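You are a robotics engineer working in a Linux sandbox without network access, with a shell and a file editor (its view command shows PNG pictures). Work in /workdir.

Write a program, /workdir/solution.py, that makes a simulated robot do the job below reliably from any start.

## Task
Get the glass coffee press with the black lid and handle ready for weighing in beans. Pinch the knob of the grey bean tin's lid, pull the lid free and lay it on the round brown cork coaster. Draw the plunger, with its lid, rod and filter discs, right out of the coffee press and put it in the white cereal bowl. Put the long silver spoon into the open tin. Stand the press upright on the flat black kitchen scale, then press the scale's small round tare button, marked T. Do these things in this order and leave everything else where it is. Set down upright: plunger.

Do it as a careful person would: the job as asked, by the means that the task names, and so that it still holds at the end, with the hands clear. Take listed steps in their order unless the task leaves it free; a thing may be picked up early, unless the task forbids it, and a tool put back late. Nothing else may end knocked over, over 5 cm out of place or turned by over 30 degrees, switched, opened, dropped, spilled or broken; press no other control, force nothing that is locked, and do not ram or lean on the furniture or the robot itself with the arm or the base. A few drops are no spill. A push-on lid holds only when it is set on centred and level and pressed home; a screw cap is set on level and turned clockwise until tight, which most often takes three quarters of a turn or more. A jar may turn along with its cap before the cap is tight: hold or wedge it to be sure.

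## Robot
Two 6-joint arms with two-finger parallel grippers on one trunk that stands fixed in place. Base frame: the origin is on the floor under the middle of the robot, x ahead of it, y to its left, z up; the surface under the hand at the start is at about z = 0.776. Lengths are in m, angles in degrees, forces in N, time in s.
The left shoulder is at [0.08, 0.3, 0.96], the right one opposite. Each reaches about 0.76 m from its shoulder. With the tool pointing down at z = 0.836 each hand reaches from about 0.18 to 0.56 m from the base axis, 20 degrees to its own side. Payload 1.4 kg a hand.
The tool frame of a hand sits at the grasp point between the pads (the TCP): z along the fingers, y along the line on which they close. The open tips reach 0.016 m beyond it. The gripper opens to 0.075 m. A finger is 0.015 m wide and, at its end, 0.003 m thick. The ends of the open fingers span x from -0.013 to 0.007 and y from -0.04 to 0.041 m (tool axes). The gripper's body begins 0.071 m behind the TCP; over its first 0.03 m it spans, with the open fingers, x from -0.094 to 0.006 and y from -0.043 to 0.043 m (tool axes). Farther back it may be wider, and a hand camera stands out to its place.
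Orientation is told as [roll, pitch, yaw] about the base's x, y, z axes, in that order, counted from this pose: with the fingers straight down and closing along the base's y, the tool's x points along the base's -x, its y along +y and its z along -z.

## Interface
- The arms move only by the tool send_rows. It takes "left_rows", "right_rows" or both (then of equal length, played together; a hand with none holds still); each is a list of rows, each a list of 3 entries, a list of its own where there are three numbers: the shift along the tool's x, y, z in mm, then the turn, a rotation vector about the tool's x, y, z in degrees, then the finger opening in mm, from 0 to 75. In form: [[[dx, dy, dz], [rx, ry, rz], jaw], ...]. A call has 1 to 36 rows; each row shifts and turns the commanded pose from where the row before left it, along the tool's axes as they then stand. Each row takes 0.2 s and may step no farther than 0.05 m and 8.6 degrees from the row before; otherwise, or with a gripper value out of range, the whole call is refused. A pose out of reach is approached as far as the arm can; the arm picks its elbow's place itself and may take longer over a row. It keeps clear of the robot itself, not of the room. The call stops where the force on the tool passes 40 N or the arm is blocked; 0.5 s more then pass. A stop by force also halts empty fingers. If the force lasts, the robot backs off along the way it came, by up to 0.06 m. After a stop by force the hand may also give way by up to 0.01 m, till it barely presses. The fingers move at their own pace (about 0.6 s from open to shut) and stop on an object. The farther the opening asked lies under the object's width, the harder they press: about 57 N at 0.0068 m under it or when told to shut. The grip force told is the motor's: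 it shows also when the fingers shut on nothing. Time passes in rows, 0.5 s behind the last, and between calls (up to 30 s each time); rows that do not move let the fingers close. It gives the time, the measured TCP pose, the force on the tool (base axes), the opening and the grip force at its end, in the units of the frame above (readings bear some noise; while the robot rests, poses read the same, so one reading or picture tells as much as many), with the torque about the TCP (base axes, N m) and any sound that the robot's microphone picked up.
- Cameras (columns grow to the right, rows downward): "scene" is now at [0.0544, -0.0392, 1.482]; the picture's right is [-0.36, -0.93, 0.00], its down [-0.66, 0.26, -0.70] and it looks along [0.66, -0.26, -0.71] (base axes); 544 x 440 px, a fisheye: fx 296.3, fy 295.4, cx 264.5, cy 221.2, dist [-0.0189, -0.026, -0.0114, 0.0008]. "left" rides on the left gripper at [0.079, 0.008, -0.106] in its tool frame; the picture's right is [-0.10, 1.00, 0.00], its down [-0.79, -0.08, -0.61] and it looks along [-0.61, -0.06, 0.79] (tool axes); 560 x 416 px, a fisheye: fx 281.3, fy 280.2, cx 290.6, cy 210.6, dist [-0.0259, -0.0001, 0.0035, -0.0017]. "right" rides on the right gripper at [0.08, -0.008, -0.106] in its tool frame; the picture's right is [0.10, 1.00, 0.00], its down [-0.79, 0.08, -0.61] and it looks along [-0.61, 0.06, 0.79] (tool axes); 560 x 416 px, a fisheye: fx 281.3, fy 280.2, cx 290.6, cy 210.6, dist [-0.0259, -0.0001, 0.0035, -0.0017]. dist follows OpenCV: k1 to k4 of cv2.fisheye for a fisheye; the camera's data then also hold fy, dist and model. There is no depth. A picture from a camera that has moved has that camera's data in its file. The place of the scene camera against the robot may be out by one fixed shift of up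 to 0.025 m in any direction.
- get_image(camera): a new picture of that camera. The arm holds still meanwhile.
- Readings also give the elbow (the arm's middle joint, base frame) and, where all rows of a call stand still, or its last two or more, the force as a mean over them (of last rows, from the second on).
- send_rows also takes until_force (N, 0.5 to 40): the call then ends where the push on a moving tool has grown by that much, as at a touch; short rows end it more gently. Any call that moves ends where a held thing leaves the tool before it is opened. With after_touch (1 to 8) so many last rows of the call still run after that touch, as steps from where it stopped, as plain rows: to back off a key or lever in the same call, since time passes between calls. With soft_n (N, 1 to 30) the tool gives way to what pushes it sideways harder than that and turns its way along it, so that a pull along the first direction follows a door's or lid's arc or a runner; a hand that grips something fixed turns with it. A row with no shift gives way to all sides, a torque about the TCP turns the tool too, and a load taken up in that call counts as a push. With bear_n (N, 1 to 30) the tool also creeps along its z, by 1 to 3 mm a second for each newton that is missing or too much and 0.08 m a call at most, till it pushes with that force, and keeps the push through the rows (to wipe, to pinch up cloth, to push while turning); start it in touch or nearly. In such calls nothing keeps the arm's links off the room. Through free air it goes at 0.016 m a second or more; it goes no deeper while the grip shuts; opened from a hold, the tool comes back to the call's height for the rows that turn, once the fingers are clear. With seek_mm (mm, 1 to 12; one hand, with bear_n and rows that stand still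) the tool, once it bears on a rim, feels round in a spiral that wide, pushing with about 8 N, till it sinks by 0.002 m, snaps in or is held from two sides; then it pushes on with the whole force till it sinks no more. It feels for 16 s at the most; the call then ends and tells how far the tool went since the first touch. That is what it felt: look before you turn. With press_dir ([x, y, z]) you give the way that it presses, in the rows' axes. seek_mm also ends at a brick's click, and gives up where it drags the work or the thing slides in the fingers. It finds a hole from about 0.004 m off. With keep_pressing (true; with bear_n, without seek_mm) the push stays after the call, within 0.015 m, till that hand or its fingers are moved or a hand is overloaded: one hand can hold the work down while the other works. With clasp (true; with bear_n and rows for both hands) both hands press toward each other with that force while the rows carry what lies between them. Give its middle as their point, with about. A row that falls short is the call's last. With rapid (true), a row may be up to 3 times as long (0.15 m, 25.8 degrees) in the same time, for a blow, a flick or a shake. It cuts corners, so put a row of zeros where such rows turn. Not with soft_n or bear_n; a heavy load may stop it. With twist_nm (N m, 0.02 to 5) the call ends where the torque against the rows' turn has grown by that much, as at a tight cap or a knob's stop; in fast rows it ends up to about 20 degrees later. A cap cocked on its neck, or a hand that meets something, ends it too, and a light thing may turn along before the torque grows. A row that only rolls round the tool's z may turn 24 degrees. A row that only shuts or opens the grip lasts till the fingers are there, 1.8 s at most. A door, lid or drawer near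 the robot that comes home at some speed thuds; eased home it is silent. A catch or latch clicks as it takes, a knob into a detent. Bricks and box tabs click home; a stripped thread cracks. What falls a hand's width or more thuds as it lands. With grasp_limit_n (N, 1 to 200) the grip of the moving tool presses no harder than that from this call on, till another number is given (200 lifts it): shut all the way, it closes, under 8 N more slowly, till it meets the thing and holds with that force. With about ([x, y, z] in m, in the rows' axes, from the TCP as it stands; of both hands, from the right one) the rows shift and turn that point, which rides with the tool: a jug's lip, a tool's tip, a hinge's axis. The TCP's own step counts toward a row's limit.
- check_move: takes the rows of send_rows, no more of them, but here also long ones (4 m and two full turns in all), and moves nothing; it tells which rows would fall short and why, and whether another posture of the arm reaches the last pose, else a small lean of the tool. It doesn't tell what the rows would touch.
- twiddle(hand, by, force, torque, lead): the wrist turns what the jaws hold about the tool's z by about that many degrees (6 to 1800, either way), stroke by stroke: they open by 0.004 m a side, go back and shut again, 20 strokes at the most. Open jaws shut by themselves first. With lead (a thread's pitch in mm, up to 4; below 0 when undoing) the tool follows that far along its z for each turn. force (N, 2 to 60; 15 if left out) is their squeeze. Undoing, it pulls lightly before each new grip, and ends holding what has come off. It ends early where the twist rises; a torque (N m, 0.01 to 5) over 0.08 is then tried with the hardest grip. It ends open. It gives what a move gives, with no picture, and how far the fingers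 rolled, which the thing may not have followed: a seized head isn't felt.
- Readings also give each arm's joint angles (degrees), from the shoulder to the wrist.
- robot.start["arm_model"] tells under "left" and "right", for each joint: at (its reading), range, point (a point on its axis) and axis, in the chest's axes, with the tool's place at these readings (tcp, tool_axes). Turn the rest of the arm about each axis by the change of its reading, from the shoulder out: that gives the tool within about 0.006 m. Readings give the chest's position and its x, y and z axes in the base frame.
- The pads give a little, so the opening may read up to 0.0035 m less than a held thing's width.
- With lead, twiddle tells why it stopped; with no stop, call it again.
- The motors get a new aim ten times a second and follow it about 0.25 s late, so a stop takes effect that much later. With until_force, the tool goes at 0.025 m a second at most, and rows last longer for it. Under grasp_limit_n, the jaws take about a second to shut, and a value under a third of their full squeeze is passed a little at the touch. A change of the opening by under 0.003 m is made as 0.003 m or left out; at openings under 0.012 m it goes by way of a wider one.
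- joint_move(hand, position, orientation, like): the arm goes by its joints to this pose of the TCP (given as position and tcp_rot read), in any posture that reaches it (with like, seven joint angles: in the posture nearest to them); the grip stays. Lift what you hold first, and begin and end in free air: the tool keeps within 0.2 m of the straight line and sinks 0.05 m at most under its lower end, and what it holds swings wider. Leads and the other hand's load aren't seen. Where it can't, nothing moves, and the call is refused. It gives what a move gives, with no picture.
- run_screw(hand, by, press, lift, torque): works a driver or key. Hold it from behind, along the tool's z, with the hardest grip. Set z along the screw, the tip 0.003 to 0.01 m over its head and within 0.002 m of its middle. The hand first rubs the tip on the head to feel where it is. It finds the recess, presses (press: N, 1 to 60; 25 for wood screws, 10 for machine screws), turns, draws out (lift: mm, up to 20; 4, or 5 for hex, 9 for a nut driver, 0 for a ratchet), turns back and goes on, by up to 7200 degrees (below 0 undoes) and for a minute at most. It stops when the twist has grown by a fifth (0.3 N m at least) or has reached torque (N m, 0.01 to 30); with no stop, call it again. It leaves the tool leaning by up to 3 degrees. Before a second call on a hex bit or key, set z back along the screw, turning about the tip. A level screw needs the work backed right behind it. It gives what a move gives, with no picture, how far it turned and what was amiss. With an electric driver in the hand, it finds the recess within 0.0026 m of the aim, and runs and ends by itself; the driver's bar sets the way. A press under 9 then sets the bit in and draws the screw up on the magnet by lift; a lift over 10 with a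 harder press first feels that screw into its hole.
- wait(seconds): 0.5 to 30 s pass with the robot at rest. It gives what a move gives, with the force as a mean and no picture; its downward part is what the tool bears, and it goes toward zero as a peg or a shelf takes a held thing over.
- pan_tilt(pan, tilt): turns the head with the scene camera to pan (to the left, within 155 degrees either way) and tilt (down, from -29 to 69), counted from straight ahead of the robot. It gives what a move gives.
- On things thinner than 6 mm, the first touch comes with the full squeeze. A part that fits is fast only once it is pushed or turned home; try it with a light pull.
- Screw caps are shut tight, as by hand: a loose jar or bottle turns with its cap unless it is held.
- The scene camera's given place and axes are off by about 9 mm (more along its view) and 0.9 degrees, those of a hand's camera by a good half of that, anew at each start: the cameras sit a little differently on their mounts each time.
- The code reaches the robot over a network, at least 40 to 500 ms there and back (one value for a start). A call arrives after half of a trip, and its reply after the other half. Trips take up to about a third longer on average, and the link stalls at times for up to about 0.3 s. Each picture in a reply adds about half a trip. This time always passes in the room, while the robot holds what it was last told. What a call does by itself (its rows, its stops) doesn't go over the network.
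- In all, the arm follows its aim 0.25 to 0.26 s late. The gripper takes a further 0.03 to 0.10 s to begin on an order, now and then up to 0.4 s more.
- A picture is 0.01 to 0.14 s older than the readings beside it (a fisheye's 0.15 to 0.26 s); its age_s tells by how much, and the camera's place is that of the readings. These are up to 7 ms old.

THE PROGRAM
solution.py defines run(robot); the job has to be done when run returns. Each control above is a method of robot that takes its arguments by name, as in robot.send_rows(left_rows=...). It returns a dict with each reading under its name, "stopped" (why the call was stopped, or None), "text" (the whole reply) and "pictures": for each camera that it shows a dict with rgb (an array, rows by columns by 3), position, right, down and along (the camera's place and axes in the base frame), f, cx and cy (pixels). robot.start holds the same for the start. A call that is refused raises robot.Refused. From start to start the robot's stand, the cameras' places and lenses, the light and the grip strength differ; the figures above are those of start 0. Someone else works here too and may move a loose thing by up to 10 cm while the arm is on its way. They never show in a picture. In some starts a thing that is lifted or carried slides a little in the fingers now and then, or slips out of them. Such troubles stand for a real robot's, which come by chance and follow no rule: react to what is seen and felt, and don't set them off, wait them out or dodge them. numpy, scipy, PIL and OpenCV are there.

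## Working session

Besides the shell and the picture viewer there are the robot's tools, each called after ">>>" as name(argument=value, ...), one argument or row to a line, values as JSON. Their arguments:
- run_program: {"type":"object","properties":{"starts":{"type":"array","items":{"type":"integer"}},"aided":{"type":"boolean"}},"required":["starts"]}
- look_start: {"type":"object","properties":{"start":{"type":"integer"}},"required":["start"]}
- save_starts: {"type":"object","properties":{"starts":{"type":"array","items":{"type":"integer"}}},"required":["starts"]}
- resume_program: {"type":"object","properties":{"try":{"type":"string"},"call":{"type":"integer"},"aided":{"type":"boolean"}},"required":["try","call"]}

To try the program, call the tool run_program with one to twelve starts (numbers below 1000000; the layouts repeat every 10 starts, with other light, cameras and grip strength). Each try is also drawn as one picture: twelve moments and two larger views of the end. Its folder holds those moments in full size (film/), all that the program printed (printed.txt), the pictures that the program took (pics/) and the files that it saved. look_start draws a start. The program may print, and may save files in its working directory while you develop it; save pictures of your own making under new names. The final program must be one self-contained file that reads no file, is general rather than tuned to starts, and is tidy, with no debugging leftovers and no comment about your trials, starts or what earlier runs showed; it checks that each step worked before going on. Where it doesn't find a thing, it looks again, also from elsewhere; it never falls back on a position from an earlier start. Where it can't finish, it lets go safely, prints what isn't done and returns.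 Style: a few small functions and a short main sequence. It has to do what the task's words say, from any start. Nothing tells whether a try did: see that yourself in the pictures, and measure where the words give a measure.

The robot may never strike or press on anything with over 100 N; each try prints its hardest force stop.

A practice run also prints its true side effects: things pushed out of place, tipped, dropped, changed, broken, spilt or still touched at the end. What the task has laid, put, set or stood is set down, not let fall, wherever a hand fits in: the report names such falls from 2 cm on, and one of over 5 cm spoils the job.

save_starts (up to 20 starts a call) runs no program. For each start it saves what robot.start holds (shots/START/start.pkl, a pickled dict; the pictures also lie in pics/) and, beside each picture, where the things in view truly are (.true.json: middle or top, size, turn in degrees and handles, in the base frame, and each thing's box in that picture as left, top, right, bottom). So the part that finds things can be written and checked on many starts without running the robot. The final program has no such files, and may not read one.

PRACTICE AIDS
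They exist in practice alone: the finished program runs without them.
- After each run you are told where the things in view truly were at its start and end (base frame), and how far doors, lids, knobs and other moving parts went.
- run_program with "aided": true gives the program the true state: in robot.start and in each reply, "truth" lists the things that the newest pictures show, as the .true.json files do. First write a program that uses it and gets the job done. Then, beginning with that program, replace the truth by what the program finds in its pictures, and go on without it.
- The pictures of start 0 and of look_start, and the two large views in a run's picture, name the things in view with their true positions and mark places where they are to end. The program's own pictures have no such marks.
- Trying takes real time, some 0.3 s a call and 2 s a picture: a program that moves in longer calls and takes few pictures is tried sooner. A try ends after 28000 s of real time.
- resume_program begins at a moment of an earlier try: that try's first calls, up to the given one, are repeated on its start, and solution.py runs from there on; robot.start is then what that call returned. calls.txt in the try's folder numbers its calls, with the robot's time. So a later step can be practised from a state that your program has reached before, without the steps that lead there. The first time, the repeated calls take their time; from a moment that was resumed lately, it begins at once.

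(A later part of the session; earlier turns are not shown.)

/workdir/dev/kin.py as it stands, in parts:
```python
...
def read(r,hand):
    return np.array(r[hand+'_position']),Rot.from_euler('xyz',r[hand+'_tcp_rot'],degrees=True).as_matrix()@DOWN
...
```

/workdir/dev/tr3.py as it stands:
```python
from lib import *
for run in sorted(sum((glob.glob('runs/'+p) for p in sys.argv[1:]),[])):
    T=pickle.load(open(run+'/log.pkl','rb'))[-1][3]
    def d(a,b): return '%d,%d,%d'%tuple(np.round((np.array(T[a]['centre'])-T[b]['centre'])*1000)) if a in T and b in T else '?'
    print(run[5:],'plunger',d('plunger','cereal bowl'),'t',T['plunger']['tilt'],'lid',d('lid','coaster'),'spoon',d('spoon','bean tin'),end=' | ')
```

```bash
cd /workdir && cat src/p6*.py
```

```text
# ---------------------------------------------------------------- the chores

HEADINGS = range(0, 360, 15)


def all_round(seat, step=10):
    return [spin(2, np.radians(turn)) @ seat for turn in range(0, 360, step)]


def spoon_grip(along, pitch, lean):
    """Across the raised part of the handle, with the fingertips just off the counter."""
    grip = shift(*spoon_handle(along)[0]) @ spin(0, np.radians(lean)) @ pointing(180, pitch) @ shift(0.001)
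    lowest = min(apply(grip, points)[:, 2].min() for points, _ in gripper(0.009)[:4])
    return shift(y=0.01 * grip[1, 2]) @ backed(grip, (lowest - 0.001) / grip[2, 2])


def pinched_spoon(seat, width):
    """The pads centre the spoon's handle and roll it till they lie on its edges or, at a small width, on its faces."""
    handle = shift(*spoon_handle(-0.02)[0]) @ spin(1, -0.16)
    held = seat @ handle
    axis = held[:3, 2 if width < 0.004 else 1]
    turn = unit(np.cross(axis, [0, axis[1], 0])) * np.arccos(min(abs(axis[1]), 1))
    return shift(held[0, 3], 0, 0.008) @ from_twist([0, 0, 0, *turn]) @ shift(*-held[:3, 3]) @ seat


def leaning_spoon(roll):
    """The spoon's pose in the tin, with its bowl down."""
    return shift(0.026, 0, 0.012) @ spin(1, np.radians(59)) @ spin(0, np.radians(roll)) @ shift(-0.094, 0, -0.008)


def press_seat(short, turn):
    """A (cost, pose) of the press on the scale: best in the pan's middle, with its handle away from the button."""
    return short * 60 + (abs(turn + 60) < 45), shift(y=-short) @ PLACES["press"][1] @ spin(2, np.radians(turn))


LID = Chore("lid", "coaster",
            grips=[(abs(tilt - 25) / 60, pointing(heading, tilt) @ shift(0.0015, 0, -0.007))
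                   for heading in HEADINGS for tilt in range(5, 70, 10)],
            seats=[(0, seat) for seat in all_round(PLACES["lid"][1])],
            opening=50, widths=(0.015, 0.026), rise=0.045, hover=0.03, weight=0.7, leeway=0.02)
PLUNGER = Chore("plunger", "bowl",
                grips=[(abs(tilt - 55) / 60, pointing(heading, tilt) @ shift(0.004))
                       for heading in HEADINGS for tilt in range(35, 110, 10)],
                seats=[(0, seat) for seat in all_round(PLACES["plunger"][1])],
                opening=60, widths=(0.023, 0.035), rise=0.178, hover=0.075, weight=1.3, leeway=0.035)
SPOON = Chore("spoon", "tin",
              grips=[(cost * (1 + (pitch / 40) ** 2 + (lean / 30) ** 2), spoon_grip(along, pitch, lean))
                     for cost, along in ((1, -0.02), (1.5, -0.035))
                     for pitch in range(-20, 41, 10) for lean in range(-55, 56, 5)],
              seats=[(abs(roll) / 100, seat)
                     for roll in range(-90, 91, 30) for seat in all_round(leaning_spoon(roll), 15)],
              opening=32, widths=(0.0004, 0.016), rise=0.035, hover=0.11, weight=0.3, leeway=0.03, slant=0.25)
BY_HANDLE = [(cost, shift(0.097, 0, height) @ pointing(heading, tilt) @ shift(z=0.002))
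             for heading in (-90, 90) for cost, tilt, height in ((0, 74, 0.092), (0.3, 80, 0.098))]
BY_RIM = [(5 + tilt / 60, grip) for heading in (-90, 90) for tilt in (10, 25, 40, 55)
          for grip in all_round(shift(0.046, 0, 0.168) @ pointing(heading, tilt), 15)[3:-2]]
PRESS = Chore("press", "scale",
              grips=BY_HANDLE + BY_RIM,
              seats=[press_seat(short, turn) for short in (0, 0.01, 0.02) for turn in range(-180, 180, 10)],
              opening=44, widths=(0.001, 0.022), rise=0.045, hover=0.025, weight=4.1, leeway=0.02)


# ---------------------------------------------------------------- finding and checking

SOLIDS = ("press", "scale", "tin", "coaster", "bowl", "lid", "plunger")


def survey(rig, wanted):
    """Makes sure where these things are, with the head and the arms elsewhere if need be. Gives the last view."""
    world, in_place = rig.world, {}
    for glance in np.repeat([0, 30, -30, 70, -70], len(PARKINGS)):
        rig.park()
        x, y, _ = sum((world.pose(name)[:3, 3] for name in world.things), np.array([0.01, 0, 0]))
        rig.call("pan_tilt", pan=float(np.clip(np.degrees(np.arctan2(y, x)) + glance, -150, 150)), tilt=52)
        loose = [name for name in SOLIDS if world.holder.get(name) not in SIDE]
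        view, verdicts = rig.look("scene", loose)
        in_place.update(verdicts)
        for name in loose:
            if not in_place.get(name, name in world.holder) and locate(world, view, name):
                in_place.update(dict.fromkeys([name, *world.riders(name)], True))
        lost = [name for name in SOLIDS if not world.known(name) or (name in wanted and not in_place.get(name, True))]
        if not lost:
            return view
        rig.parkings.append(rig.parkings.pop(0))
    for name in set(lost) & set(NESTS):
        world.forget(NESTS[name][0])
    raise Trouble("can't find the " + " or the ".join(lost))


def find_spoon(rig):
    """The spoon hardly shows from afar, so the hands' cameras sweep the counter for it. Gives what it is on or in."""
    world, tin = rig.world, rig.world.pose("tin")[:3, 3]
    hands, sightings = sorted(SIDE, key=lambda hand: np.linalg.norm(tin - shoulder(hand))), []
    for turns, hand in itertools.product([(-56, -42, -28, -14), (-84, -70, 0, 14)], hands):
        rig.jaw[hand], in_tin = 15, False
        for turn in turns:
            rig.assume(hand, np.r_[np.radians(np.clip(turn - SIDE[hand] * bearing(hand, tin), -140, 45)), PEERING])
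            view, in_place = rig.look(hand, ["tin"])
            sightings.append(sight_spoon(world, view))
            in_tin = in_tin or (in_place.get("tin") and spoon_in_tin(world, view))
        rig.park()
        score, pose = max(sightings, key=first)
        if score > 0.6:
            break
        if in_tin:
            return "tin"
    if not note_spoon(world, score, pose):
        raise Trouble("can't find the spoon")
    return "counter"


def confirm(rig, cameras, name):
    """Looks at a thing again, and breaks the step off if it isn't where it was."""
    world, verdicts = rig.world, []
    for camera in cameras:
        view, in_place = rig.look(camera, [name])
        verdicts += in_place.values()
        if name == "spoon":
            verdicts.append(note_spoon(world, *SpoonSearch(world, view).sideways(world.pose(name))))
    if verdicts and not any(verdicts):
        raise Trouble(f"the {name} isn't where it was")


def is_done(rig, view, chore):
    world = rig.world
    if chore is SPOON:
        return spoon_in_tin(world, view) or find_spoon(rig) == "tin"
    seat = world.seat(chore.thing)
    return (world.holder[chore.thing] == chore.place and tilt_of(seat) < 10
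            and min(gap(seat, goal)[0] for _, goal in chore.seats) < chore.leeway)


# ---------------------------------------------------------------- handling

GENTLE = 6  # N; under this squeeze the fingers close slowly
GIVE = 0.004  # how much closer than planned the hand may come to things once it has had a good look


def close_in(rig, hand, name, grip):
    """Nears a tool pose on a thing, looking at the thing on the way."""
    world = rig.world
    stand = world.holder[name] if name in NESTS and world.holder[name] == NESTS[name][0] else name
    space = Space(world, hand, rig.jaw[hand])
    far = [distance for distance in (0.13, 0.1, 0.075) if space.cost([backed(world.pose(name) @ grip, distance)]) < 3]
    for distance in (*far[:1], STANDOFF):
        rig.reach(hand, backed(world.pose(name) @ grip, distance))
        world.loosen(stand, sliding(stand, 2))
        confirm(rig, [hand], stand)
    if Space(world, hand, 0, [name, world.holder[name]]).cost([world.pose(name) @ grip], GIVE) == np.inf:
        raise Trouble(f"this grip doesn't reach the {name}")


def let_go(rig, hand, opening):
    """Takes the strain off the arm, opens the fingers little by little and backs away."""
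    rig.load[hand] = 0.0, np.zeros(3)
    rig.nudge(hand, rig.world.joints[hand] - rig.aim[hand])
    width = max(1000 * rig.readings[hand + "_width"], 12)
    for stage in (width + 0.5, width + 4, max(opening, width + 4)):
        rig.set_jaw(hand, min(stage, 75))
    rig.move(hand, backed(rig.world.pose(hand)))


def scoop(rig, hand):
    """Rests the fingertips on the counter; of slanting fingers the lower one slides in under the spoon's handle."""
    spoon = rig.world.pose("spoon")
    rig.bear(hand, -2.5, FINGERTIP)
    for _ in range(3):
        tool = inverse(spoon) @ rig.world.pose(hand)
        aside = apply(inverse(tool), spoon_handle(-0.02))[0, 1] + 0.02 * tool[2, 1]
        if abs(aside) > 0.003:
            rig.steer(hand, shift(*aside / tool[1, 1] * spoon[:3, 1]))
    rig.steer(hand, shift(z=-0.016 * abs(tool[2, 1])))


def bed_in(rig, hand):
    """Circles with the held thing, so that it slides down into the hollow that it is pressed on."""
    aim, turns = links(hand, rig.aim[hand])[-1], np.linspace(0, 6 * np.pi, 25)[1:]
    offsets = 0.009 * np.sin(turns / 6) * [np.cos(turns), np.sin(turns)]
    rig.play(hand, [solve_joints(hand, shift(x, y) @ aim) for x, y in offsets.T], rest=1)


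def stand_plumb(rig, hand):
    """The plunger swivels in the bowl and stands only if it is plumb, so its top is swung over the bowl's middle.
    To the hand's camera it seems 4 mm nearer than it is."""
    world = rig.world
    rig.bear(hand, -2.5)
    for _ in range(5):
        bed_in(rig, hand)
        world.loosen("plunger", spread(1, 3))
        rig.look(hand, [])
        top = apply(world.pose("plunger"), 0.07 * UP) + 0.004 * world.pose(hand)[:3, 2]
        pivot = apply(world.pose("bowl"), 0.065 * UP)
        turn = np.cross(unit(top - pivot), UP)
        if np.linalg.norm(turn) < np.radians(1):
            return
        rig.steer(hand, shift(*pivot) @ from_twist([0, 0, 0, *np.clip(turn, -0.06, 0.06)]) @ shift(*-pivot))


def check_hold(rig, chore):
    """Breaks the step off if the thing has slipped out of the fingers."""
    hand = rig.world.holder.get(chore.thing)
    if hand in SIDE and rig.set_jaw(hand, 0) < 0.7 * chore.widths[0]:
        rig.world.forget(chore.thing)
        let_go(rig, hand, chore.opening)
        raise Trouble(f"the {chore.thing} slipped")


def pick_up(rig, chore, missed):
    world, name = rig.world, chore.thing
    hand, grip, turn = plan(world, chore, missed)
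    rig.jaw[hand] = chore.opening
    close_in(rig, hand, name, grip)
    tool, width = world.pose(name) @ grip, 0.0
    with suppress(Trouble):
        rig.move(hand, tool)
        if chore is SPOON:
            scoop(rig, hand)
        else:
            rig.settle(hand, tool)
        rig.set_jaw(hand, 0, GENTLE)
        width = rig.set_jaw(hand, 0)
    if not chore.widths[0] < width < chore.widths[1]:
        missed.append((hand, grip))
        let_go(rig, hand, chore.opening)
        raise Trouble(f"the fingers missed the {name}")
    raised, seat = shift(z=chore.rise) @ world.pose(hand), inverse(world.pose(hand)) @ world.pose(name)
    rig.origin = world.holder[name], world.seat(name) @ spin(2, turn), inverse(seat)
    world.put(name, hand, pinched_spoon(seat, width) if chore is SPOON else seat, spread(2, 1.5))
    rig.refuge[hand] = world.joints_for(hand, raised)
    rig.bear(hand, chore.weight, world.seat(name)[:3, 3])
    rig.move(hand, raised)
    check_hold(rig, chore)
    rig.look(hand, [])


def set_down(rig, chore):
    """Lowers the held thing onto its place and lets go; false if that is out of reach or the way is blocked."""
    world, name = rig.world, chore.thing
    hand, held = world.holder[name], world.seat(name)
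    cost, seat = best_seat(Space(world, hand, 0, [name]), chore, inverse(held), GIVE)
    if cost == np.inf:
        return False

    def above(height):
        return chore.lifted(world.pose(chore.place) @ seat, height) @ inverse(world.seat(name))

    rig.reach(hand, above(chore.hover))
    world.loosen(name, spread(2, 1.5))
    confirm(rig, [hand, "scene"], chore.place)
    if gap(held, world.seat(name))[1] > 8:
        raise Trouble(f"the {name} has swung in the fingers")
    rig.move(hand, above(chore.hover))
    rig.move(hand, above(0.012))
    if world.pose(hand)[2, 3] > above(0.035)[2, 3]:
        rig.move(hand, above(chore.hover))
        return False
    rig.settle(hand, above(0.012))
    rig.move(hand, above(-0.003))
    if chore.place == "bowl":
        stand_plumb(rig, hand)
    rig.bear(hand, 0.0)
    world.put(name, chore.place, seat, spread([4, 4, 1], [1, 1, 3]))
    let_go(rig, hand, chore.opening)
    rig.look(hand, [name])
    return True


def put_back(rig, chore):
    """Sets the held thing down as it stood before or, failing that, with the hand as it was then."""
    place, seat, grip = rig.origin
    seats = [(0, seat), (5, seat @ grip @ rig.world.seat(chore.thing))]
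    set_down(rig, replace(chore, place=place, seats=seats, hover=chore.rise))


# ---------------------------------------------------------------- the job

def transfer(rig, chore, missed):
    """One go at moving a thing to its place; true once it is seen there."""
    check_hold(rig, chore)
    view = survey(rig, [chore.thing, chore.place])
    if rig.world.holder.get(chore.thing) not in SIDE:
        if is_done(rig, view, chore):
            return True
        pick_up(rig, chore, missed)
    if not set_down(rig, chore):
        put_back(rig, chore)
    return False


def tare(rig, chore, missed):
    """One go at the tare button, with a push that grows till it clicks; true once the scale shows zero."""
    world = rig.world
    survey(rig, ["scale"])
    spaces = {hand: Space(world, hand, 0, ["scale"]) for hand in SIDE}
    touches = [(abs(tilt - 30) / 60, shift(*BUTTON) @ pointing(heading, tilt) @ shift(*-FINGERTIP))
               for heading in HEADINGS for tilt in range(15, 56, 5)]
    scale = world.pose("scale")
    cost, hand, touch = min(((cost + spaces[hand].cost([scale @ touch, backed(scale @ touch)]), hand, touch)
                             for hand in SIDE for cost, touch in touches), key=first)
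    if cost == np.inf:
        raise Trouble("the tare button is out of reach")
    rig.jaw[hand] = 0
    close_in(rig, hand, "scale", touch)
    tool = world.pose("scale") @ touch
    rig.move(hand, shift(z=0.01) @ tool)
    rig.settle(hand, shift(z=0.01) @ tool)
    rig.move(hand, shift(z=-0.003) @ tool)
    heard = rig.readings.get("heard", "")
    for force in (7, 14, 26):
        rig.bear(hand, -force, FINGERTIP)
        if "click" in heard + rig.readings.get("heard", ""):
            break
    rig.bear(hand, 0.0)
    rig.move(hand, shift(z=0.01) @ backed(tool))
    return shows_zero(world, rig.look(hand, ["scale"])[0])


def persist(rig, step, chore):
    """Repeats a step till it is seen to have worked; tells what went wrong if it never does."""
    missed = []
    for _ in range(8):
        try:
            if step(rig, chore, missed):
                return None
            reason = "the result doesn't look right"
        except (Trouble, ValueError, cv2.error) as trouble:
            reason = str(trouble)
    return reason


def get_ready(rig):
    for name, (holder, seat) in NESTS.items():
        rig.world.put(name, holder, seat, SEATED)
    for hand in SIDE:
        with suppress(Trouble):
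            rig.move(hand, shift(z=0.15) @ rig.world.pose(hand) @ spin(1, -0.2), BRISK)


def stand_clear(rig, chore):
    """Puts back what is still held, and parks the arms."""
    for _ in range(3):
        with suppress(Trouble):
            if chore and rig.world.holder.get(chore.thing) in SIDE:
                put_back(rig, chore)
            rig.park()


STEPS = [
    ("laying the tin's lid on the coaster", transfer, LID),
    ("standing the plunger in the bowl", transfer, PLUNGER),
    ("putting the spoon in the tin", transfer, SPOON),
    ("standing the press on the scale", transfer, PRESS),
    ("taring the scale", tare, None),
]


def run(robot):
    rig = Rig(robot)
    get_ready(rig)
    for done, (_, step, chore) in enumerate(STEPS):
        reason = persist(rig, step, chore)
        if reason:
            print(f"Not done ({reason}):", "; ".join(words for words, _, _ in STEPS[done:]))
            break
    stand_clear(rig, chore)
```

```bash
cd /workdir && python3 - <<'E'
import glob
p=glob.glob('src/p2*.py')[0]
s=open(p).read()
s="\n"+s.lstrip("\n").rstrip("\n")+"\n"
open(p,'w').write(s)
E
cat src/p*.py > tmp/final.py && grep -n -B3 '^# -----' tmp/final.py | cat -A | cut -c1-90 | head -70; python3 -m pyflakes tmp/final.py 2>&1 | head; cat src/p*.py dev/debug.py > solution.py; cat dev/last.sh; cat dev/sum.sh
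```

```text
22-    """A step did not go as planned."""$
23-$
24-$
25:# ---------------------------------------------------------------- poses and arm geomet
--$
124-                     np.pi / 2 + side * yaw, -side * np.arctan2(rest[1, 0], rest[0, 0]
125-$
126-$
127:# ---------------------------------------------------------------- shapes: lists of (c
--$
187-    """Points on the middle line of the spoon's handle, which rises toward the bowl.""
188-    return np.c_[along, 0 * along, np.interp(along, [-0.075, 0.018], [0.0015, 0.0165])
189-$
190:# ---------------------------------------------------------------- pictures and outlin
--$
296-    return pixels + normals * offset[:, None], normals, np.tanh(peaks[best]) ** 2 * se
297-$
298-$
299:# ---------------------------------------------------------------- what is known of th
--$
530-        self.last_seen[hand] = self.joints[hand]$
531-$
532-$
533:# ---------------------------------------------------------------- searching the count
--$
721-    return ink[abs(ticks) > 0.02].mean() < 0.4 * ink[abs(ticks) < 0.016].mean()$
722-$
723-$
724:# ---------------------------------------------------------------- planning$
--$
860-    raise Trouble(f"no arm reaches both the {name} and the {chore.place}")$
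861-$
862-$
863:# ---------------------------------------------------------------- moving and looking$
--$
1004-        return view, {name: name in seen for name in wanted if name in shown}$
1005-$
1006-$
1007:# ---------------------------------------------------------------- the chores$
--$
1066-              opening=44, widths=(0.001, 0.022), rise=0.045, hover=0.025, weight=4.1,
1067-$
1068-$
1069:# ---------------------------------------------------------------- finding and checki
--$
1136-            and min(gap(seat, goal)[0] for _, goal in chore.seats) < chore.leeway)$
1137-$
1138-$
1139:# ---------------------------------------------------------------- handling$
--$
1278-    set_down(rig, replace(chore, place=place, seats=seats, hover=chore.rise))$
1279-$
1280-$
1281:# ---------------------------------------------------------------- the job$
python3.13: No module named pyflakes
#!/bin/bash
cd /workdir; N=$(ls runs | tail -1 | cut -c1-3); dev/sum.sh $N | sed -E 's/runs\///; s/(pop|click|snap)@[0-9]+ //g' | cut -c1-500; OMP_NUM_THREADS=1 python3 dev/tr3.py "$N*"
#!/bin/bash
for d in runs/$1_start*; do echo "== $d: $(grep -E 'TROUBLE|!!|GRIP|DONE|MISSING|Trace|Error|END|^Not' $d/out.txt | sed -E "s/ z \[.*//; s/^ +!! ([0-9]+) \{'heard': '([a-z, ]+)'\}/\2@\1/; s/^ +look ([0-9]+) ([a-z]+).*MISSING/miss\1\2/; s/GRIP [a-z]+ (.)[a-z]+/\1/; s/DONE ([a-z]+)/[\1]/" | sed -E 's/^ +!! ([0-9]+) .*stopped.*/!!\1/; s/; the commanded.*//; s/TROUBLE/T:/' | uniq | cut -c1-120 | tr '\n' ' ')"; done
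```

```bash
cd /workdir && python3 - <<'E'
import glob
p=glob.glob('src/p2*.py')[0]
s=open(p).read()
s="\n\n"+s.lstrip("\n")
open(p,'w').write(s)
E
cat src/p*.py > tmp/final.py && sed -n 186,193p tmp/final.py; cat src/p*.py dev/debug.py > solution.py; python3 -c "import solution"
```

```text
def spoon_handle(along):
    """Points on the middle line of the spoon's handle, which rises toward the bowl."""
    return np.c_[along, 0 * along, np.interp(along, [-0.075, 0.018], [0.0015, 0.0165])]


# ---------------------------------------------------------------- pictures and outlines

def sample(image, pixels):
```

>>> run_program(
  starts=[231,232,233,234,235,236],
  aided=true,
)

```text
start 231: the program ran to its end; ended at 382 s after 182 calls; force stops 0; side effects: none; picture: runs/041_start231/film.png
truly, at the start (base frame, m): bean tin middle [0.584, -0.191, 0.828], turned -95.0 degrees; plunger middle [0.565, -0.41, 0.906], turned -95.0 degrees; cereal bowl middle [0.58, -0.592, 0.817], turned -95.0 degrees; spoon middle [0.675, -0.068, 0.792], turned -95.0 degrees; coffee press middle [0.563, -0.437, 0.869], turned -95.0 degrees; kitchen scale pan top [0.808, -0.361, 0.801], turned -95.0 degrees; lid middle [0.584, -0.191, 0.881], turned -95.0 degrees; coaster middle [0.509, -0.064, 0.786], turned -95.0 degrees; clear plastic bag middle [0.728, 0.328, 0.784], its own corners [[0.593, 0.483, 0.785], [0.605, 0.159, 0.784], [0.863, 0.168, 0.786], [0.851, 0.493, 0.785]], 100% lying open; kitchen scale middle [0.79, -0.359, 0.792], turned -95.0 degrees; saucer middle [0.682, 0.599, 0.793], turned -15.0 degrees
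truly, at the end (base frame, m): bean tin middle [0.584, -0.189, 0.828], turned -93.0 degrees; plunger middle [0.58, -0.592, 0.899], turned -121.0 degrees; cereal bowl middle [0.58, -0.592, 0.817], turned -95.0 degrees; spoon middle [0.589, -0.159, 0.86], turned -121.0 degrees; coffee press middle [0.79, -0.386, 0.887], turned -105.0 degrees; kitchen scale pan top [0.808, -0.361, 0.801], turned -95.0 degrees; kitchen scale tare button middle [0.7, -0.407, 0.802], slid to -0.0 (shut 0.0, open 0.002)
truly, parts that move: kitchen scale tare button slides from 0 (shut) to 2 (open) mm: -0 at the start, -0 to 2 on the way, -0 at the end; kettle switch turns from 0 (shut) to 14 (open) degrees: 0 at the start, 0 to 0 on the way, 0 at the end; kettle lid turns from 0 (shut) to 82 (open) degrees: -0 at the start, -0 to -0 on the way, -0 at the end; top cutlery unit drawer slides from 0 (shut) to 437 (open) mm: 0 at the start, 0 to 0 on the way, 0 at the end; second cutlery unit drawer slides from 0 (shut) to 437 (open) mm: 0 at the start, 0 to 0 on the way, 0 at the end

start 232: the program ran to its end; ended at 327 s after 189 calls; force stops 0; side effects: none; picture: runs/041_start232/film.png
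truly, at the start (base frame, m): bean tin middle [0.474, 0.108, 0.824], turned -94.0 degrees; plunger middle [0.457, -0.111, 0.903], turned -94.0 degrees; cereal bowl middle [0.474, -0.293, 0.813], turned -94.0 degrees; spoon middle [0.564, 0.232, 0.788], turned -94.0 degrees; coffee press middle [0.455, -0.138, 0.866], turned -94.0 degrees; kitchen scale pan top [0.7, -0.059, 0.797], turned -94.0 degrees; kitchen scale tare button middle [0.592, -0.106, 0.798], slid to -0.0 (shut 0.0, open 0.002); coaster middle [0.399, 0.234, 0.782], turned -94.0 degrees; lid middle [0.474, 0.108, 0.877], turned -94.0 degrees; mug middle [0.455, -0.542, 0.827], turned -154.0 degrees; top cutlery unit drawer middle [0.532, -0.441, 0.66], slid to 0.0 (shut 0.0, open 0.437); kettle middle [0.666, -0.471, 0.893], turned -114.0 degrees; kettle base middle [0.679, -0.442, 0.791], turned -114.0 degrees; kettle lid middle [0.678, -0.445, 0.994], turned to -0.0 degrees (shut 0.0, open 82.0); kitchen scale middle [0.682, -0.058, 0.788], turned -94.0 degrees; second cutlery unit drawer middle [0.532, -0.441, 0.531], slid to 0.0 (shut 0.0, open 0.437)
truly, at the end (base frame, m): bean tin middle [0.474, 0.108, 0.824], turned -94.0 degrees; plunger middle [0.475, -0.293, 0.896], turned -120.0 degrees; cereal bowl middle [0.474, -0.293, 0.813], turned -94.0 degrees; spoon middle [0.497, 0.092, 0.855], turned 149.0 degrees; coffee press middle [0.705, -0.087, 0.884], turned -72.0 degrees; mug middle [0.455, -0.542, 0.827], turned -154.0 degrees; mug middle [0.381, -0.725, 0.827], turned -94.0 degrees; microwave door middle [0.467, -0.823, 0.92], turned to 0.0 degrees (shut 0.0, open 100.0); kettle switch middle [0.568, -0.453, 0.817], turned to 0.0 degrees (shut 0.0, open 14.0); lid middle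 [0.4, 0.234, 0.807], turned -71.0 degrees; coaster middle [0.399, 0.234, 0.782], turned -94.0 degrees
truly, parts that move: kitchen scale tare button slides from 0 (shut) to 2 (open) mm: -0 at the start, -0 to 2 on the way, -0 at the end; top cutlery unit drawer slides from 0 (shut) to 437 (open) mm: 0 at the start, 0 to 0 on the way, 0 at the end; kettle lid turns from 0 (shut) to 82 (open) degrees: -0 at the start, -0 to -0 on the way, -0 at the end; second cutlery unit drawer slides from 0 (shut) to 437 (open) mm: 0 at the start, 0 to 0 on the way, 0 at the end; microwave door turns from 0 (shut) to 100 (open) degrees: 0 at the start, 0 to 0 on the way, 0 at the end; kettle switch turns from 0 (shut) to 14 (open) degrees: 0 at the start, 0 to 0 on the way, 0 at the end

start 233: the program ran to its end; ended at 345 s after 177 calls; force stops 0; side effects: none; picture: runs/041_start233/film.png
truly, at the start (base frame, m): bean tin middle [0.472, 0.111, 0.821], turned -96.0 degrees; plunger middle [0.451, -0.108, 0.899], turned -96.0 degrees; cereal bowl middle [0.463, -0.29, 0.81], turned -96.0 degrees; spoon middle [0.564, 0.233, 0.785], turned -96.0 degrees; coffee press middle [0.448, -0.135, 0.862], turned -96.0 degrees; kitchen scale pan top [0.694, -0.062, 0.794], turned -96.0 degrees; kitchen scale tare button middle [0.585, -0.106, 0.795], slid to -0.0 (shut 0.0, open 0.002); coaster middle [0.399, 0.239, 0.779], turned -96.0 degrees; lid middle [0.472, 0.111, 0.874], turned -96.0 degrees; kettle switch middle [0.554, -0.452, 0.814], turned to 0.0 degrees (shut 0.0, open 14.0); mug middle [0.438, -0.539, 0.823], turned -156.0 degrees; top cutlery unit drawer middle [0.517, -0.44, 0.656], slid to 0.0 (shut 0.0, open 0.437); kettle middle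 [0.651, -0.472, 0.89], turned -116.0 degrees; kettle base middle [0.665, -0.444, 0.787], turned -116.0 degrees; kettle lid middle [0.664, -0.447, 0.99], turned to -0.0 degrees (shut 0.0, open 82.0); kitchen scale middle [0.676, -0.06, 0.785], turned -96.0 degrees
truly, at the end (base frame, m): bean tin middle [0.472, 0.111, 0.821], turned -96.0 degrees; plunger middle [0.463, -0.29, 0.892], turned -118.0 degrees; cereal bowl middle [0.463, -0.29, 0.81], turned -96.0 degrees; spoon middle [0.495, 0.095, 0.851], turned 154.0 degrees; coffee press middle [0.698, -0.088, 0.88], turned -83.0 degrees; kitchen scale tare button middle [0.585, -0.106, 0.795], slid to -0.0 (shut 0.0, open 0.002); mug middle [0.438, -0.539, 0.823], turned -156.0 degrees; mug middle [0.36, -0.72, 0.823], turned -96.0 degrees; kettle switch middle [0.554, -0.452, 0.814], turned to 0.0 degrees (shut 0.0, open 14.0); microwave door middle [0.444, -0.82, 0.917], turned to 0.0 degrees (shut 0.0, open 100.0); lid middle [0.402, 0.239, 0.804], turned -75.0 degrees; coaster middle [0.4, 0.238, 0.779], turned -95.0 degrees; kettle lid middle [0.664, -0.447, 0.99], turned to -0.0 degrees (shut 0.0, open 82.0)
truly, parts that move: kitchen scale tare button slides from 0 (shut) to 2 (open) mm: -0 at the start, -0 to 2 on the way, -0 at the end; kettle switch turns from 0 (shut) to 14 (open) degrees: 0 at the start, 0 to 0 on the way, 0 at the end; top cutlery unit drawer slides from 0 (shut) to 437 (open) mm: 0 at the start, 0 to 0 on the way, 0 at the end; kettle lid turns from 0 (shut) to 82 (open) degrees: -0 at the start, -0 to -0 on the way, -0 at the end; microwave door turns from 0 (shut) to 100 (open) degrees: 0 at the start, 0 to 0 on the way, 0 at the end

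start 234: the program ran to its end; ended at 377 s after 189 calls; force stops 0; side effects: none; picture: runs/041_start234/film.png
truly, at the start (base frame, m): bean tin middle [0.493, 0.105, 0.82], turned -90.0 degrees; plunger middle [0.494, -0.115, 0.898], turned -90.0 degrees; cereal bowl middle [0.525, -0.295, 0.809], turned -90.0 degrees; spoon middle [0.573, 0.236, 0.784], turned -90.0 degrees; coffee press middle [0.494, -0.142, 0.862], turned -90.0 degrees; kitchen scale pan top [0.732, -0.044, 0.793], turned -90.0 degrees; kitchen scale tare button middle [0.628, -0.099, 0.794], slid to -0.0 (shut 0.0, open 0.002); coaster middle [0.408, 0.225, 0.778], turned -90.0 degrees; lid middle [0.493, 0.105, 0.873], turned -90.0 degrees; mug middle [0.526, -0.545, 0.823], turned -150.0 degrees; top cutlery unit drawer middle [0.594, -0.438, 0.656], slid to 0.0 (shut 0.0, open 0.437); kettle middle [0.731, -0.457, 0.889], turned -110.0 degrees; kettle base middle [0.741, -0.427, 0.787], turned -110.0 degrees; kettle lid middle [0.741, -0.43, 0.99], turned to -0.0 degrees (shut 0.0, open 82.0); clear plastic bag middle [0.591, 0.635, 0.776], its own corners [[0.443, 0.778, 0.777], [0.484, 0.455, 0.776], [0.74, 0.488, 0.778], [0.699, 0.81, 0.777]], 100% lying open; kitchen scale middle [0.714, -0.044, 0.784], turned -90.0 degrees
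truly, at the end (base frame, m): bean tin middle [0.494, 0.105, 0.82], turned -89.0 degrees; plunger middle [0.524, -0.294, 0.892], turned -120.0 degrees; cereal bowl middle [0.525, -0.295, 0.809], turned -90.0 degrees; spoon middle [0.52, 0.097, 0.851], turned 167.0 degrees; coffee press middle [0.741, -0.07, 0.88], turned -80.0 degrees; kitchen scale tare button middle [0.628, -0.099, 0.794], slid to -0.0 (shut 0.0, open 0.002); mug middle [0.526, -0.545, 0.823], turned -150.0 degrees; mug middle [0.466, -0.733, 0.823], turned -90.0 degrees; lid middle [0.41, 0.224, 0.803], turned -70.0 degrees; coaster middle [0.409, 0.225, 0.778], turned -90.0 degrees
truly, parts that move: kitchen scale tare button slides from 0 (shut) to 2 (open) mm: -0 at the start, -0 to 2 on the way, -0 at the end; top cutlery unit drawer slides from 0 (shut) to 437 (open) mm: 0 at the start, 0 to 0 on the way, 0 at the end; kettle lid turns from 0 (shut) to 82 (open) degrees: -0 at the start, -0 to -0 on the way, -0 at the end; second cutlery unit drawer slides from 0 (shut) to 437 (open) mm: 0 at the start, 0 to 0 on the way, 0 at the end; kettle switch turns from 0 (shut) to 14 (open) degrees: 0 at the start, 0 to 0 on the way, 0 at the end; dry goods cupboard door turns from 0 (shut) to 90 (open) degrees: 0 at the start, 0 to 0 on the way, 0 at the end

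start 235: the program ran to its end; ended at 345 s after 188 calls; force stops 0; side effects: none; picture: runs/041_start235/film.png
truly, at the start (base frame, m): bean tin middle [0.446, 0.091, 0.81], turned -91.0 degrees; plunger middle [0.441, -0.129, 0.889], turned -91.0 degrees; cereal bowl middle [0.467, -0.309, 0.799], turned -91.0 degrees; spoon middle [0.529, 0.219, 0.774], turned -91.0 degrees; coffee press middle [0.441, -0.155, 0.852], turned -91.0 degrees; kitchen scale pan top [0.681, -0.064, 0.783], turned -91.0 degrees; coaster middle [0.364, 0.213, 0.768], turned -91.0 degrees; lid middle [0.446, 0.091, 0.863], turned -91.0 degrees; kettle switch middle [0.57, -0.464, 0.803], turned to 0.0 degrees (shut 0.0, open 14.0); mug middle [0.462, -0.559, 0.813], turned -151.0 degrees; top cutlery unit drawer middle [0.533, -0.454, 0.646], slid to 0.0 (shut 0.0, open 0.437); kettle middle [0.669, -0.477, 0.879], turned -111.0 degrees; kettle lid middle [0.68, -0.451, 0.98], turned to -0.0 degrees (shut 0.0, open 82.0); kettle base middle [0.68, -0.447, 0.777], turned -111.0 degrees; kitchen scale middle [0.663, -0.064, 0.774], turned -91.0 degrees; clear plastic bag middle [0.558, 0.618, 0.766], its own corners [[0.414, 0.765, 0.767], [0.446, 0.442, 0.767], [0.703, 0.467, 0.768], [0.671, 0.79, 0.767]], 100% lying open
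truly, at the end (base frame, m): bean tin middle [0.455, 0.088, 0.81], turned -93.0 degrees; plunger middle [0.468, -0.309, 0.882], turned -119.0 degrees; cereal bowl middle [0.467, -0.309, 0.799], turned -91.0 degrees; spoon middle [0.478, 0.058, 0.859], turned 101.0 degrees; coffee press middle [0.686, -0.09, 0.87], turned -79.0 degrees; mug middle [0.462, -0.559, 0.813], turned -151.0 degrees; mug middle [0.397, -0.746, 0.813], turned -91.0 degrees; lid middle [0.365, 0.214, 0.793], turned -82.0 degrees; coaster middle [0.364, 0.213, 0.768], turned -91.0 degrees; kettle switch middle [0.57, -0.464, 0.803], turned to 0.0 degrees (shut 0.0, open 14.0); microwave door middle [0.488, -0.839, 0.906], turned to 0.0 degrees (shut 0.0, open 100.0); clear plastic bag middle [0.558, 0.618, 0.766], its own corners [[0.414, 0.765, 0.767], [0.446, 0.442, 0.767], [0.703, 0.467, 0.768], [0.671, 0.79, 0.767]], 100% lying open
truly, parts that move: kettle switch turns from 0 (shut) to 14 (open) degrees: 0 at the start, 0 to 0 on the way, 0 at the end; top cutlery unit drawer slides from 0 (shut) to 437 (open) mm: 0 at the start, 0 to 0 on the way, 0 at the end; kettle lid turns from 0 (shut) to 82 (open) degrees: -0 at the start, -0 to -0 on the way, -0 at the end; second cutlery unit drawer slides from 0 (shut) to 437 (open) mm: 0 at the start, 0 to 0 on the way, 0 at the end; microwave door turns from 0 (shut) to 100 (open) degrees: 0 at the start, 0 to 0 on the way, 0 at the end; kitchen scale tare button slides from 0 (shut) to 2 (open) mm: -0 at the start, -0 to 2 on the way, -0 at the end; dry goods cupboard door turns from 0 (shut) to 90 (open) degrees: 0 at the start, 0 to 0 on the way, 0 at the end

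start 236: the program ran to its end; ended at 342 s after 173 calls; force stops 0; side effects: none; picture: runs/041_start236/film.png
truly, at the start (base frame, m): bean tin middle [0.435, 0.138, 0.815], turned -91.0 degrees; plunger middle [0.43, -0.082, 0.894], turned -91.0 degrees; cereal bowl middle [0.456, -0.262, 0.804], turned -91.0 degrees; spoon middle [0.518, 0.267, 0.779], turned -91.0 degrees; coffee press middle [0.429, -0.108, 0.857], turned -91.0 degrees; kitchen scale pan top [0.669, -0.017, 0.788], turned -91.0 degrees; kitchen scale tare button middle [0.564, -0.07, 0.79], slid to -0.0 (shut 0.0, open 0.002); coaster middle [0.352, 0.26, 0.773], turned -91.0 degrees; lid middle [0.435, 0.138, 0.868], turned -91.0 degrees; mug middle [0.45, -0.512, 0.818], turned -151.0 degrees; top cutlery unit drawer middle [0.522, -0.407, 0.651], slid to 0.0 (shut 0.0, open 0.437); kettle middle [0.658, -0.429, 0.884], turned -111.0 degrees; kettle lid middle [0.668, -0.403, 0.985], turned to -0.0 degrees (shut 0.0, open 82.0); kettle base middle [0.669, -0.4, 0.782], turned -111.0 degrees; kitchen scale middle [0.651, -0.016, 0.779], turned -91.0 degrees; mug middle [0.386, -0.699, 0.818], turned -91.0 degrees
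truly, at the end (base frame, m): bean tin middle [0.435, 0.138, 0.815], turned -91.0 degrees; plunger middle [0.456, -0.261, 0.887], turned -110.0 degrees; cereal bowl middle [0.456, -0.262, 0.804], turned -91.0 degrees; spoon middle [0.459, 0.123, 0.847], turned 154.0 degrees; coffee press middle [0.675, -0.043, 0.875], turned -80.0 degrees; mug middle [0.45, -0.512, 0.818], turned -151.0 degrees; mug middle [0.386, -0.699, 0.818], turned -91.0 degrees; lid middle [0.355, 0.259, 0.798], turned -92.0 degrees; microwave door middle [0.477, -0.792, 0.912], turned to 0.0 degrees (shut 0.0, open 100.0); coaster middle [0.356, 0.261, 0.773], turned -92.0 degrees; kettle switch middle [0.559, -0.417, 0.808], turned to 0.0 degrees (shut 0.0, open 14.0)
truly, parts that move: kitchen scale tare button slides from 0 (shut) to 2 (open) mm: -0 at the start, -0 to 2 on the way, -0 at the end; top cutlery unit drawer slides from 0 (shut) to 437 (open) mm: 0 at the start, 0 to 0 on the way, 0 at the end; kettle lid turns from 0 (shut) to 82 (open) degrees: -0 at the start, -0 to -0 on the way, -0 at the end; microwave door turns from 0 (shut) to 100 (open) degrees: 0 at the start, 0 to 0 on the way, 0 at the end; kettle switch turns from 0 (shut) to 14 (open) degrees: 0 at the start, 0 to 0 on the way, 0 at the end; second cutlery unit drawer slides from 0 (shut) to 437 (open) mm: 0 at the start, 0 to 0 on the way, 0 at the end
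```

```bash
cd /workdir && dev/last.sh
```

```text
== 041_start231: r [lid] r [plunger] l [spoon] r [press] [tare] END cpu 45 
== 041_start232: l !!19 T: stopped in row 9 (left hand): the held thing left the tool T: the lid slipped l [lid] r [plunger] l [spoon] r [press] [tare] END cpu 39 
== 041_start233: l [lid] r [plunger] l [spoon] r miss31right T: the press isn't where it was miss32scene r [press] [tare] END cpu 44 
== 041_start234: l [lid] r [plunger] l T: the spoon isn't where it was l [spoon] r [press] [tare] END cpu 48 
== 041_start235: l [lid] r [plunger] l T: the spoon isn't where it was l [spoon] r [press] [tare] END cpu 51 
== 041_start236: l [lid] r [plunger] l [spoon] r [press] [tare] END cpu 38 
041_start231 plunger 0,0,82 t 0 lid -1,7,25 spoon 5,30,32 | 041_start232 plunger 1,0,83 t 1 lid 1,0,25 spoon 23,-16,31 | 041_start233 plunger 0,0,82 t 1 lid 2,1,25 spoon 23,-16,30 | 041_start234 plunger -1,1,83 t 1 lid 1,-1,25 spoon 26,-8,31 | 041_start235 plunger 1,0,83 t 1 lid 1,1,25 spoon 23,-30,49 | 041_start236 plunger 0,1,83 t 2 lid -1,-2,25 spoon 24,-15,32 | 
```

View /workdir/runs/041_start235/film.png

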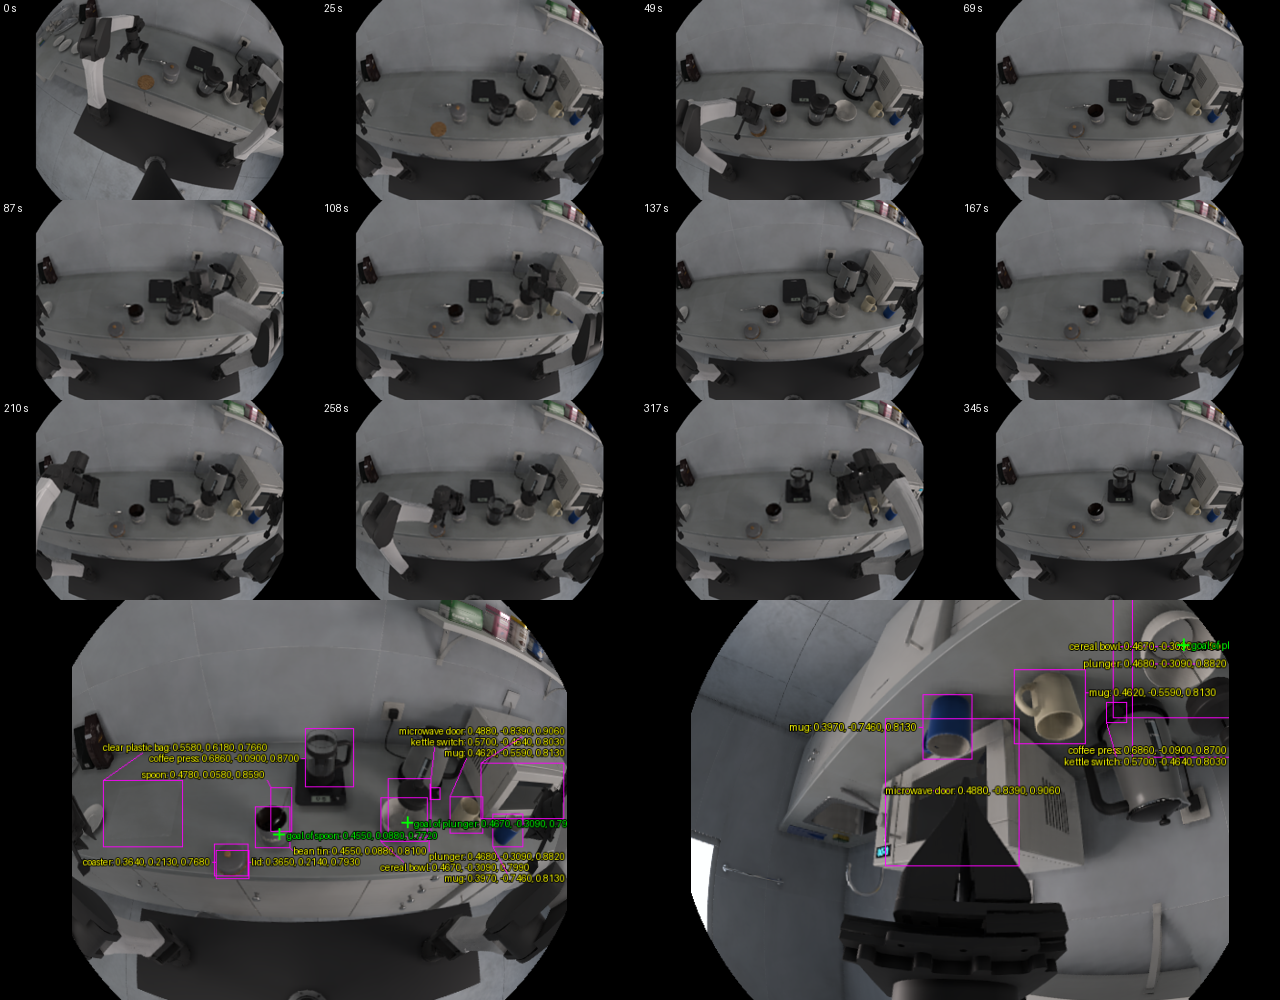

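```bash
cd /workdir && grep -vE '^\s+(row|call)' runs/041_start235/out.txt | cut -c1-220 | sed -n 1,200p | grep -n -iE 'look|GRIP|DONE|TROUBLE|!!' | sed -n 18,70p; cat dev/tr.py | head -30
```

```text
64:  look 13 scene lid:0.70/135(4,5,0) plunger:0.45/57(4,2,-2) press:0.81/177(5,0,0 y0) scale:0.80/101(6,3,0 y0) tin:0.72/95(5,2,0) bowl:0.70/78(6,-3,0) 
71:  look 14 right plunger:0.72/111(5,-1,-2 t2/3) press:0.66/60(5,1,0 y0) scale:0.52/86(5,3,0 y0) bowl:0.96/37(5,-2,0) 
74:  look 15 right plunger:0.74/112(5,0,-1) press:0.62/63(5,1,0 y0) scale:0.53/88(5,3,0 y0) bowl:0.97/36(5,-2,0) 
81:  look 16 right right:0.88/109 plunger:0.76/126(5,0,-1) press:0.63/56(5,1,0 y0) scale:0.58/81(5,4,0 y0) bowl:0.94/38(5,-1,0) 
82:  look 17 scene lid:0.69/135(4,5,0) plunger:0.78/95(6,0,-2) press:0.80/176(5,0,-1 y0) scale:0.79/102(5,3,0 y0) tin:0.70/95(5,2,0) bowl:0.67/52(6,-2,0) 
83:DONE plunger
84:  look 18 scene lid:0.71/135(4,5,0) plunger:0.79/95(7,0,-2) press:0.79/176(6,0,-1 y0) scale:0.82/102(6,3,0 y0) tin:0.69/95(5,2,0) bowl:0.67/52(6,-2,0) 
85:  look 19 left left:0.76/120 lid:0.83/134(4,4,-1) scale:0.80/39(6,3,-1 y0) tin:0.70/95(5,2,-1) 
87:  look 20 left left:0.77/121 lid:0.85/134(4,4,-1) press:0.89/55(6,0,-2 y0) scale:0.63/83(6,3,-1 y0) tin:0.68/95(5,2,-1) 
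89:  look 21 left left:0.51/120 lid:0.85/134(3,4,0) press:0.81/83(6,0,-1 y0) scale:0.63/120(6,4,0 y0) tin:0.78/95(4,2,0) 
91:  look 22 left left:0.62/120 lid:0.83/108(3,4,0) press:0.71/115(6,0,-1 y0) scale:0.79/114(7,3,-1 y0) tin:0.81/95(5,2,-1) 
95:GRIP spoon left z [-0.   -0.09 -1.  ] turn 0.0 cpu 31
97:  look 23 left left:0.75/116 lid:0.86/132(3,4,0) coaster:0.82/32(4,4,-1) 
100:  look 24 left left:0.82/116 lid:0.88/118(3,4,-1) coaster:0.71/32(4,4,-1) 
102:TROUBLE the spoon isn't where it was
103:  look 25 scene lid:0.71/135(3,4,-1) plunger:0.78/95(7,-1,-2) press:0.81/177(6,0,-1 y0) scale:0.79/102(6,3,-1 y0) tin:0.67/95(4,2,-1) bowl:0.84/53(6,-2,-1) 
104:  look 26 left left:0.78/121 lid:0.82/134(3,4,-1) scale:0.84/39(6,3,-1 y0) tin:0.71/95(4,1,-1) 
106:  look 27 left left:0.68/120 lid:0.85/134(3,3,-1) press:0.85/60(6,0,-1 y0) scale:0.67/83(7,3,-1 y0) tin:0.71/95(4,1,-1) 
108:  look 28 left left:0.64/121 lid:0.83/134(3,3,-1) press:0.82/83(6,0,-1 y0) scale:0.70/120(7,3,-1 y0) tin:0.78/95(4,1,-1) 
110:  look 29 left left:0.65/120 lid:0.85/104(3,3,0) press:0.71/117(6,0,-1 y0) scale:0.82/113(7,3,-1 y0) tin:0.80/87(5,1,-1) bowl:0.85/21(7,-2,-1) 
114:GRIP spoon left z [-0.   -0.09 -1.  ] turn 0.0 cpu 44
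116:  look 30 left left:0.83/116 lid:0.87/107(3,3,-1) 
119:  look 31 left left:0.83/116 lid:0.86/101(3,3,-1) coaster:0.88/22(4,4,-1) 
129:  look 32 left lid:0.88/89(3,4,-1) coaster:0.94/23(4,4,-1) 
132:  look 33 left plunger:0.70/127(7,-1,-2) press:0.68/151(5,0,-1 y0) scale:0.79/55(7,2,-1 y0) bowl:0.26/29w0.31(6,-2,-1) 
133:  look 34 scene lid:0.69/135(3,4,-1) plunger:0.78/95(7,-1,-2) press:0.81/177(5,0,-1 y0) scale:0.81/102(7,2,-1 y0) tin:0.62/78(4,1,-1) bowl:0.82/53(6,-3,-1) 
144:  look 35 left left:0.70/116 plunger:0.61/79(7,-1,-2) press:0.57/186(5,0,-1 y0) tin:0.61/54(-5,4,-1) bowl:0.45/58(6,-2,-1) 
145:  look 36 scene lid:0.69/135(3,3,-1) plunger:0.75/95(7,-1,-2) press:0.82/177(5,0,-1 y0) scale:0.80/103(6,2,-1 y0) tin:0.65/72(3,1,-1) bowl:0.82/53(6,-2,-1) 
146:DONE spoon
147:  look 37 scene lid:0.70/135(3,4,-1) plunger:0.75/95(7,-1,-2) press:0.81/177(5,0,-1 y0) scale:0.80/103(6,2,-1 y0) tin:0.68/84(3,1,-1) bowl:0.82/53(6,-2,-1) 
149:GRIP press right z [ 0.    0.96 -0.28] turn 0.0 cpu 46
152:  look 38 right right:0.70/115 plunger:0.89/53(7,-1,-2) press:0.75/219(4,-2,-1 y0) tin:0.96/39(4,1,-1) bowl:0.58/95(6,-2,-1) 
154:  look 39 right right:0.65/115 plunger:0.89/49(7,-1,-2) press:0.73/213(4,-3,-1 y0) tin:0.92/29(4,1,-1) bowl:0.49/93(6,-2,-1) 
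162:  look 40 right plunger:0.85/74(7,-1,-2) press:0.55/150(4,-2,-1 y0) scale:0.30/32w0.34(7,3,-1 y0) bowl:0.57/52(7,-2,-1) 
165:  look 41 right press:0.51/141(7,-1,5 y0 t1/4) 
166:  look 42 scene lid:0.67/135(3,3,0) press:0.73/70(6,1,3 y0 t2/4) scale:0.66/91(7,2,0 y0) tin:0.70/85(4,1,-1) bowl:0.88/48(6,-2,0) 
177:  look 43 right right:0.71/115 press:0.72/191(5,3,0 y0) 
178:  look 44 scene lid:0.69/135(3,4,0) plunger:0.75/94(7,-1,-2) press:0.83/120(6,2,0 y0) scale:0.66/97(6,3,0 y0) tin:0.67/84(4,1,0) bowl:0.81/70(6,-2,0) 
179:DONE press
180:  look 45 scene lid:0.70/135(3,4,0) plunger:0.75/94(7,-1,-2) press:0.84/121(7,2,0 y0) scale:0.66/96(6,3,0 y0) tin:0.68/84(4,1,0) bowl:0.82/70(6,-2,0) 
182:  look 46 right press:0.83/92(5,0,0 y0) scale:0.63/97(5,1,0 y0) tin:0.74/55(4,1,0) bowl:0.75/27(6,-2,0) 
184:  look 47 right press:0.80/63(5,-2,0 y0) scale:0.60/102(5,0,0 y0) tin:0.86/37(4,1,0) 
187:    !! 182 {'heard': 'click'}
192:  look 48 right scale:0.57/102(6,0,0 y0) tin:0.79/37(4,1,0) 
193:DONE tare
from lib import *
L=pickle.load(open(sys.argv[1]+'/log.pkl','rb')); a,b=sys.argv[2:4]; old=None
for i in range(int(sys.argv[4]),int(sys.argv[5])+1):
    c,ar,r,T=L[i]; s='%s tilt %s yaw %s'%(np.round((np.array(T[a]['centre'])-T[b]['centre'])*1000),T[a].get('tilt'),T[a]['yaw'])
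    if s!=old: print(i,c,list(r.get('pictures',{})),s)
    old=s
print(T[a])
```

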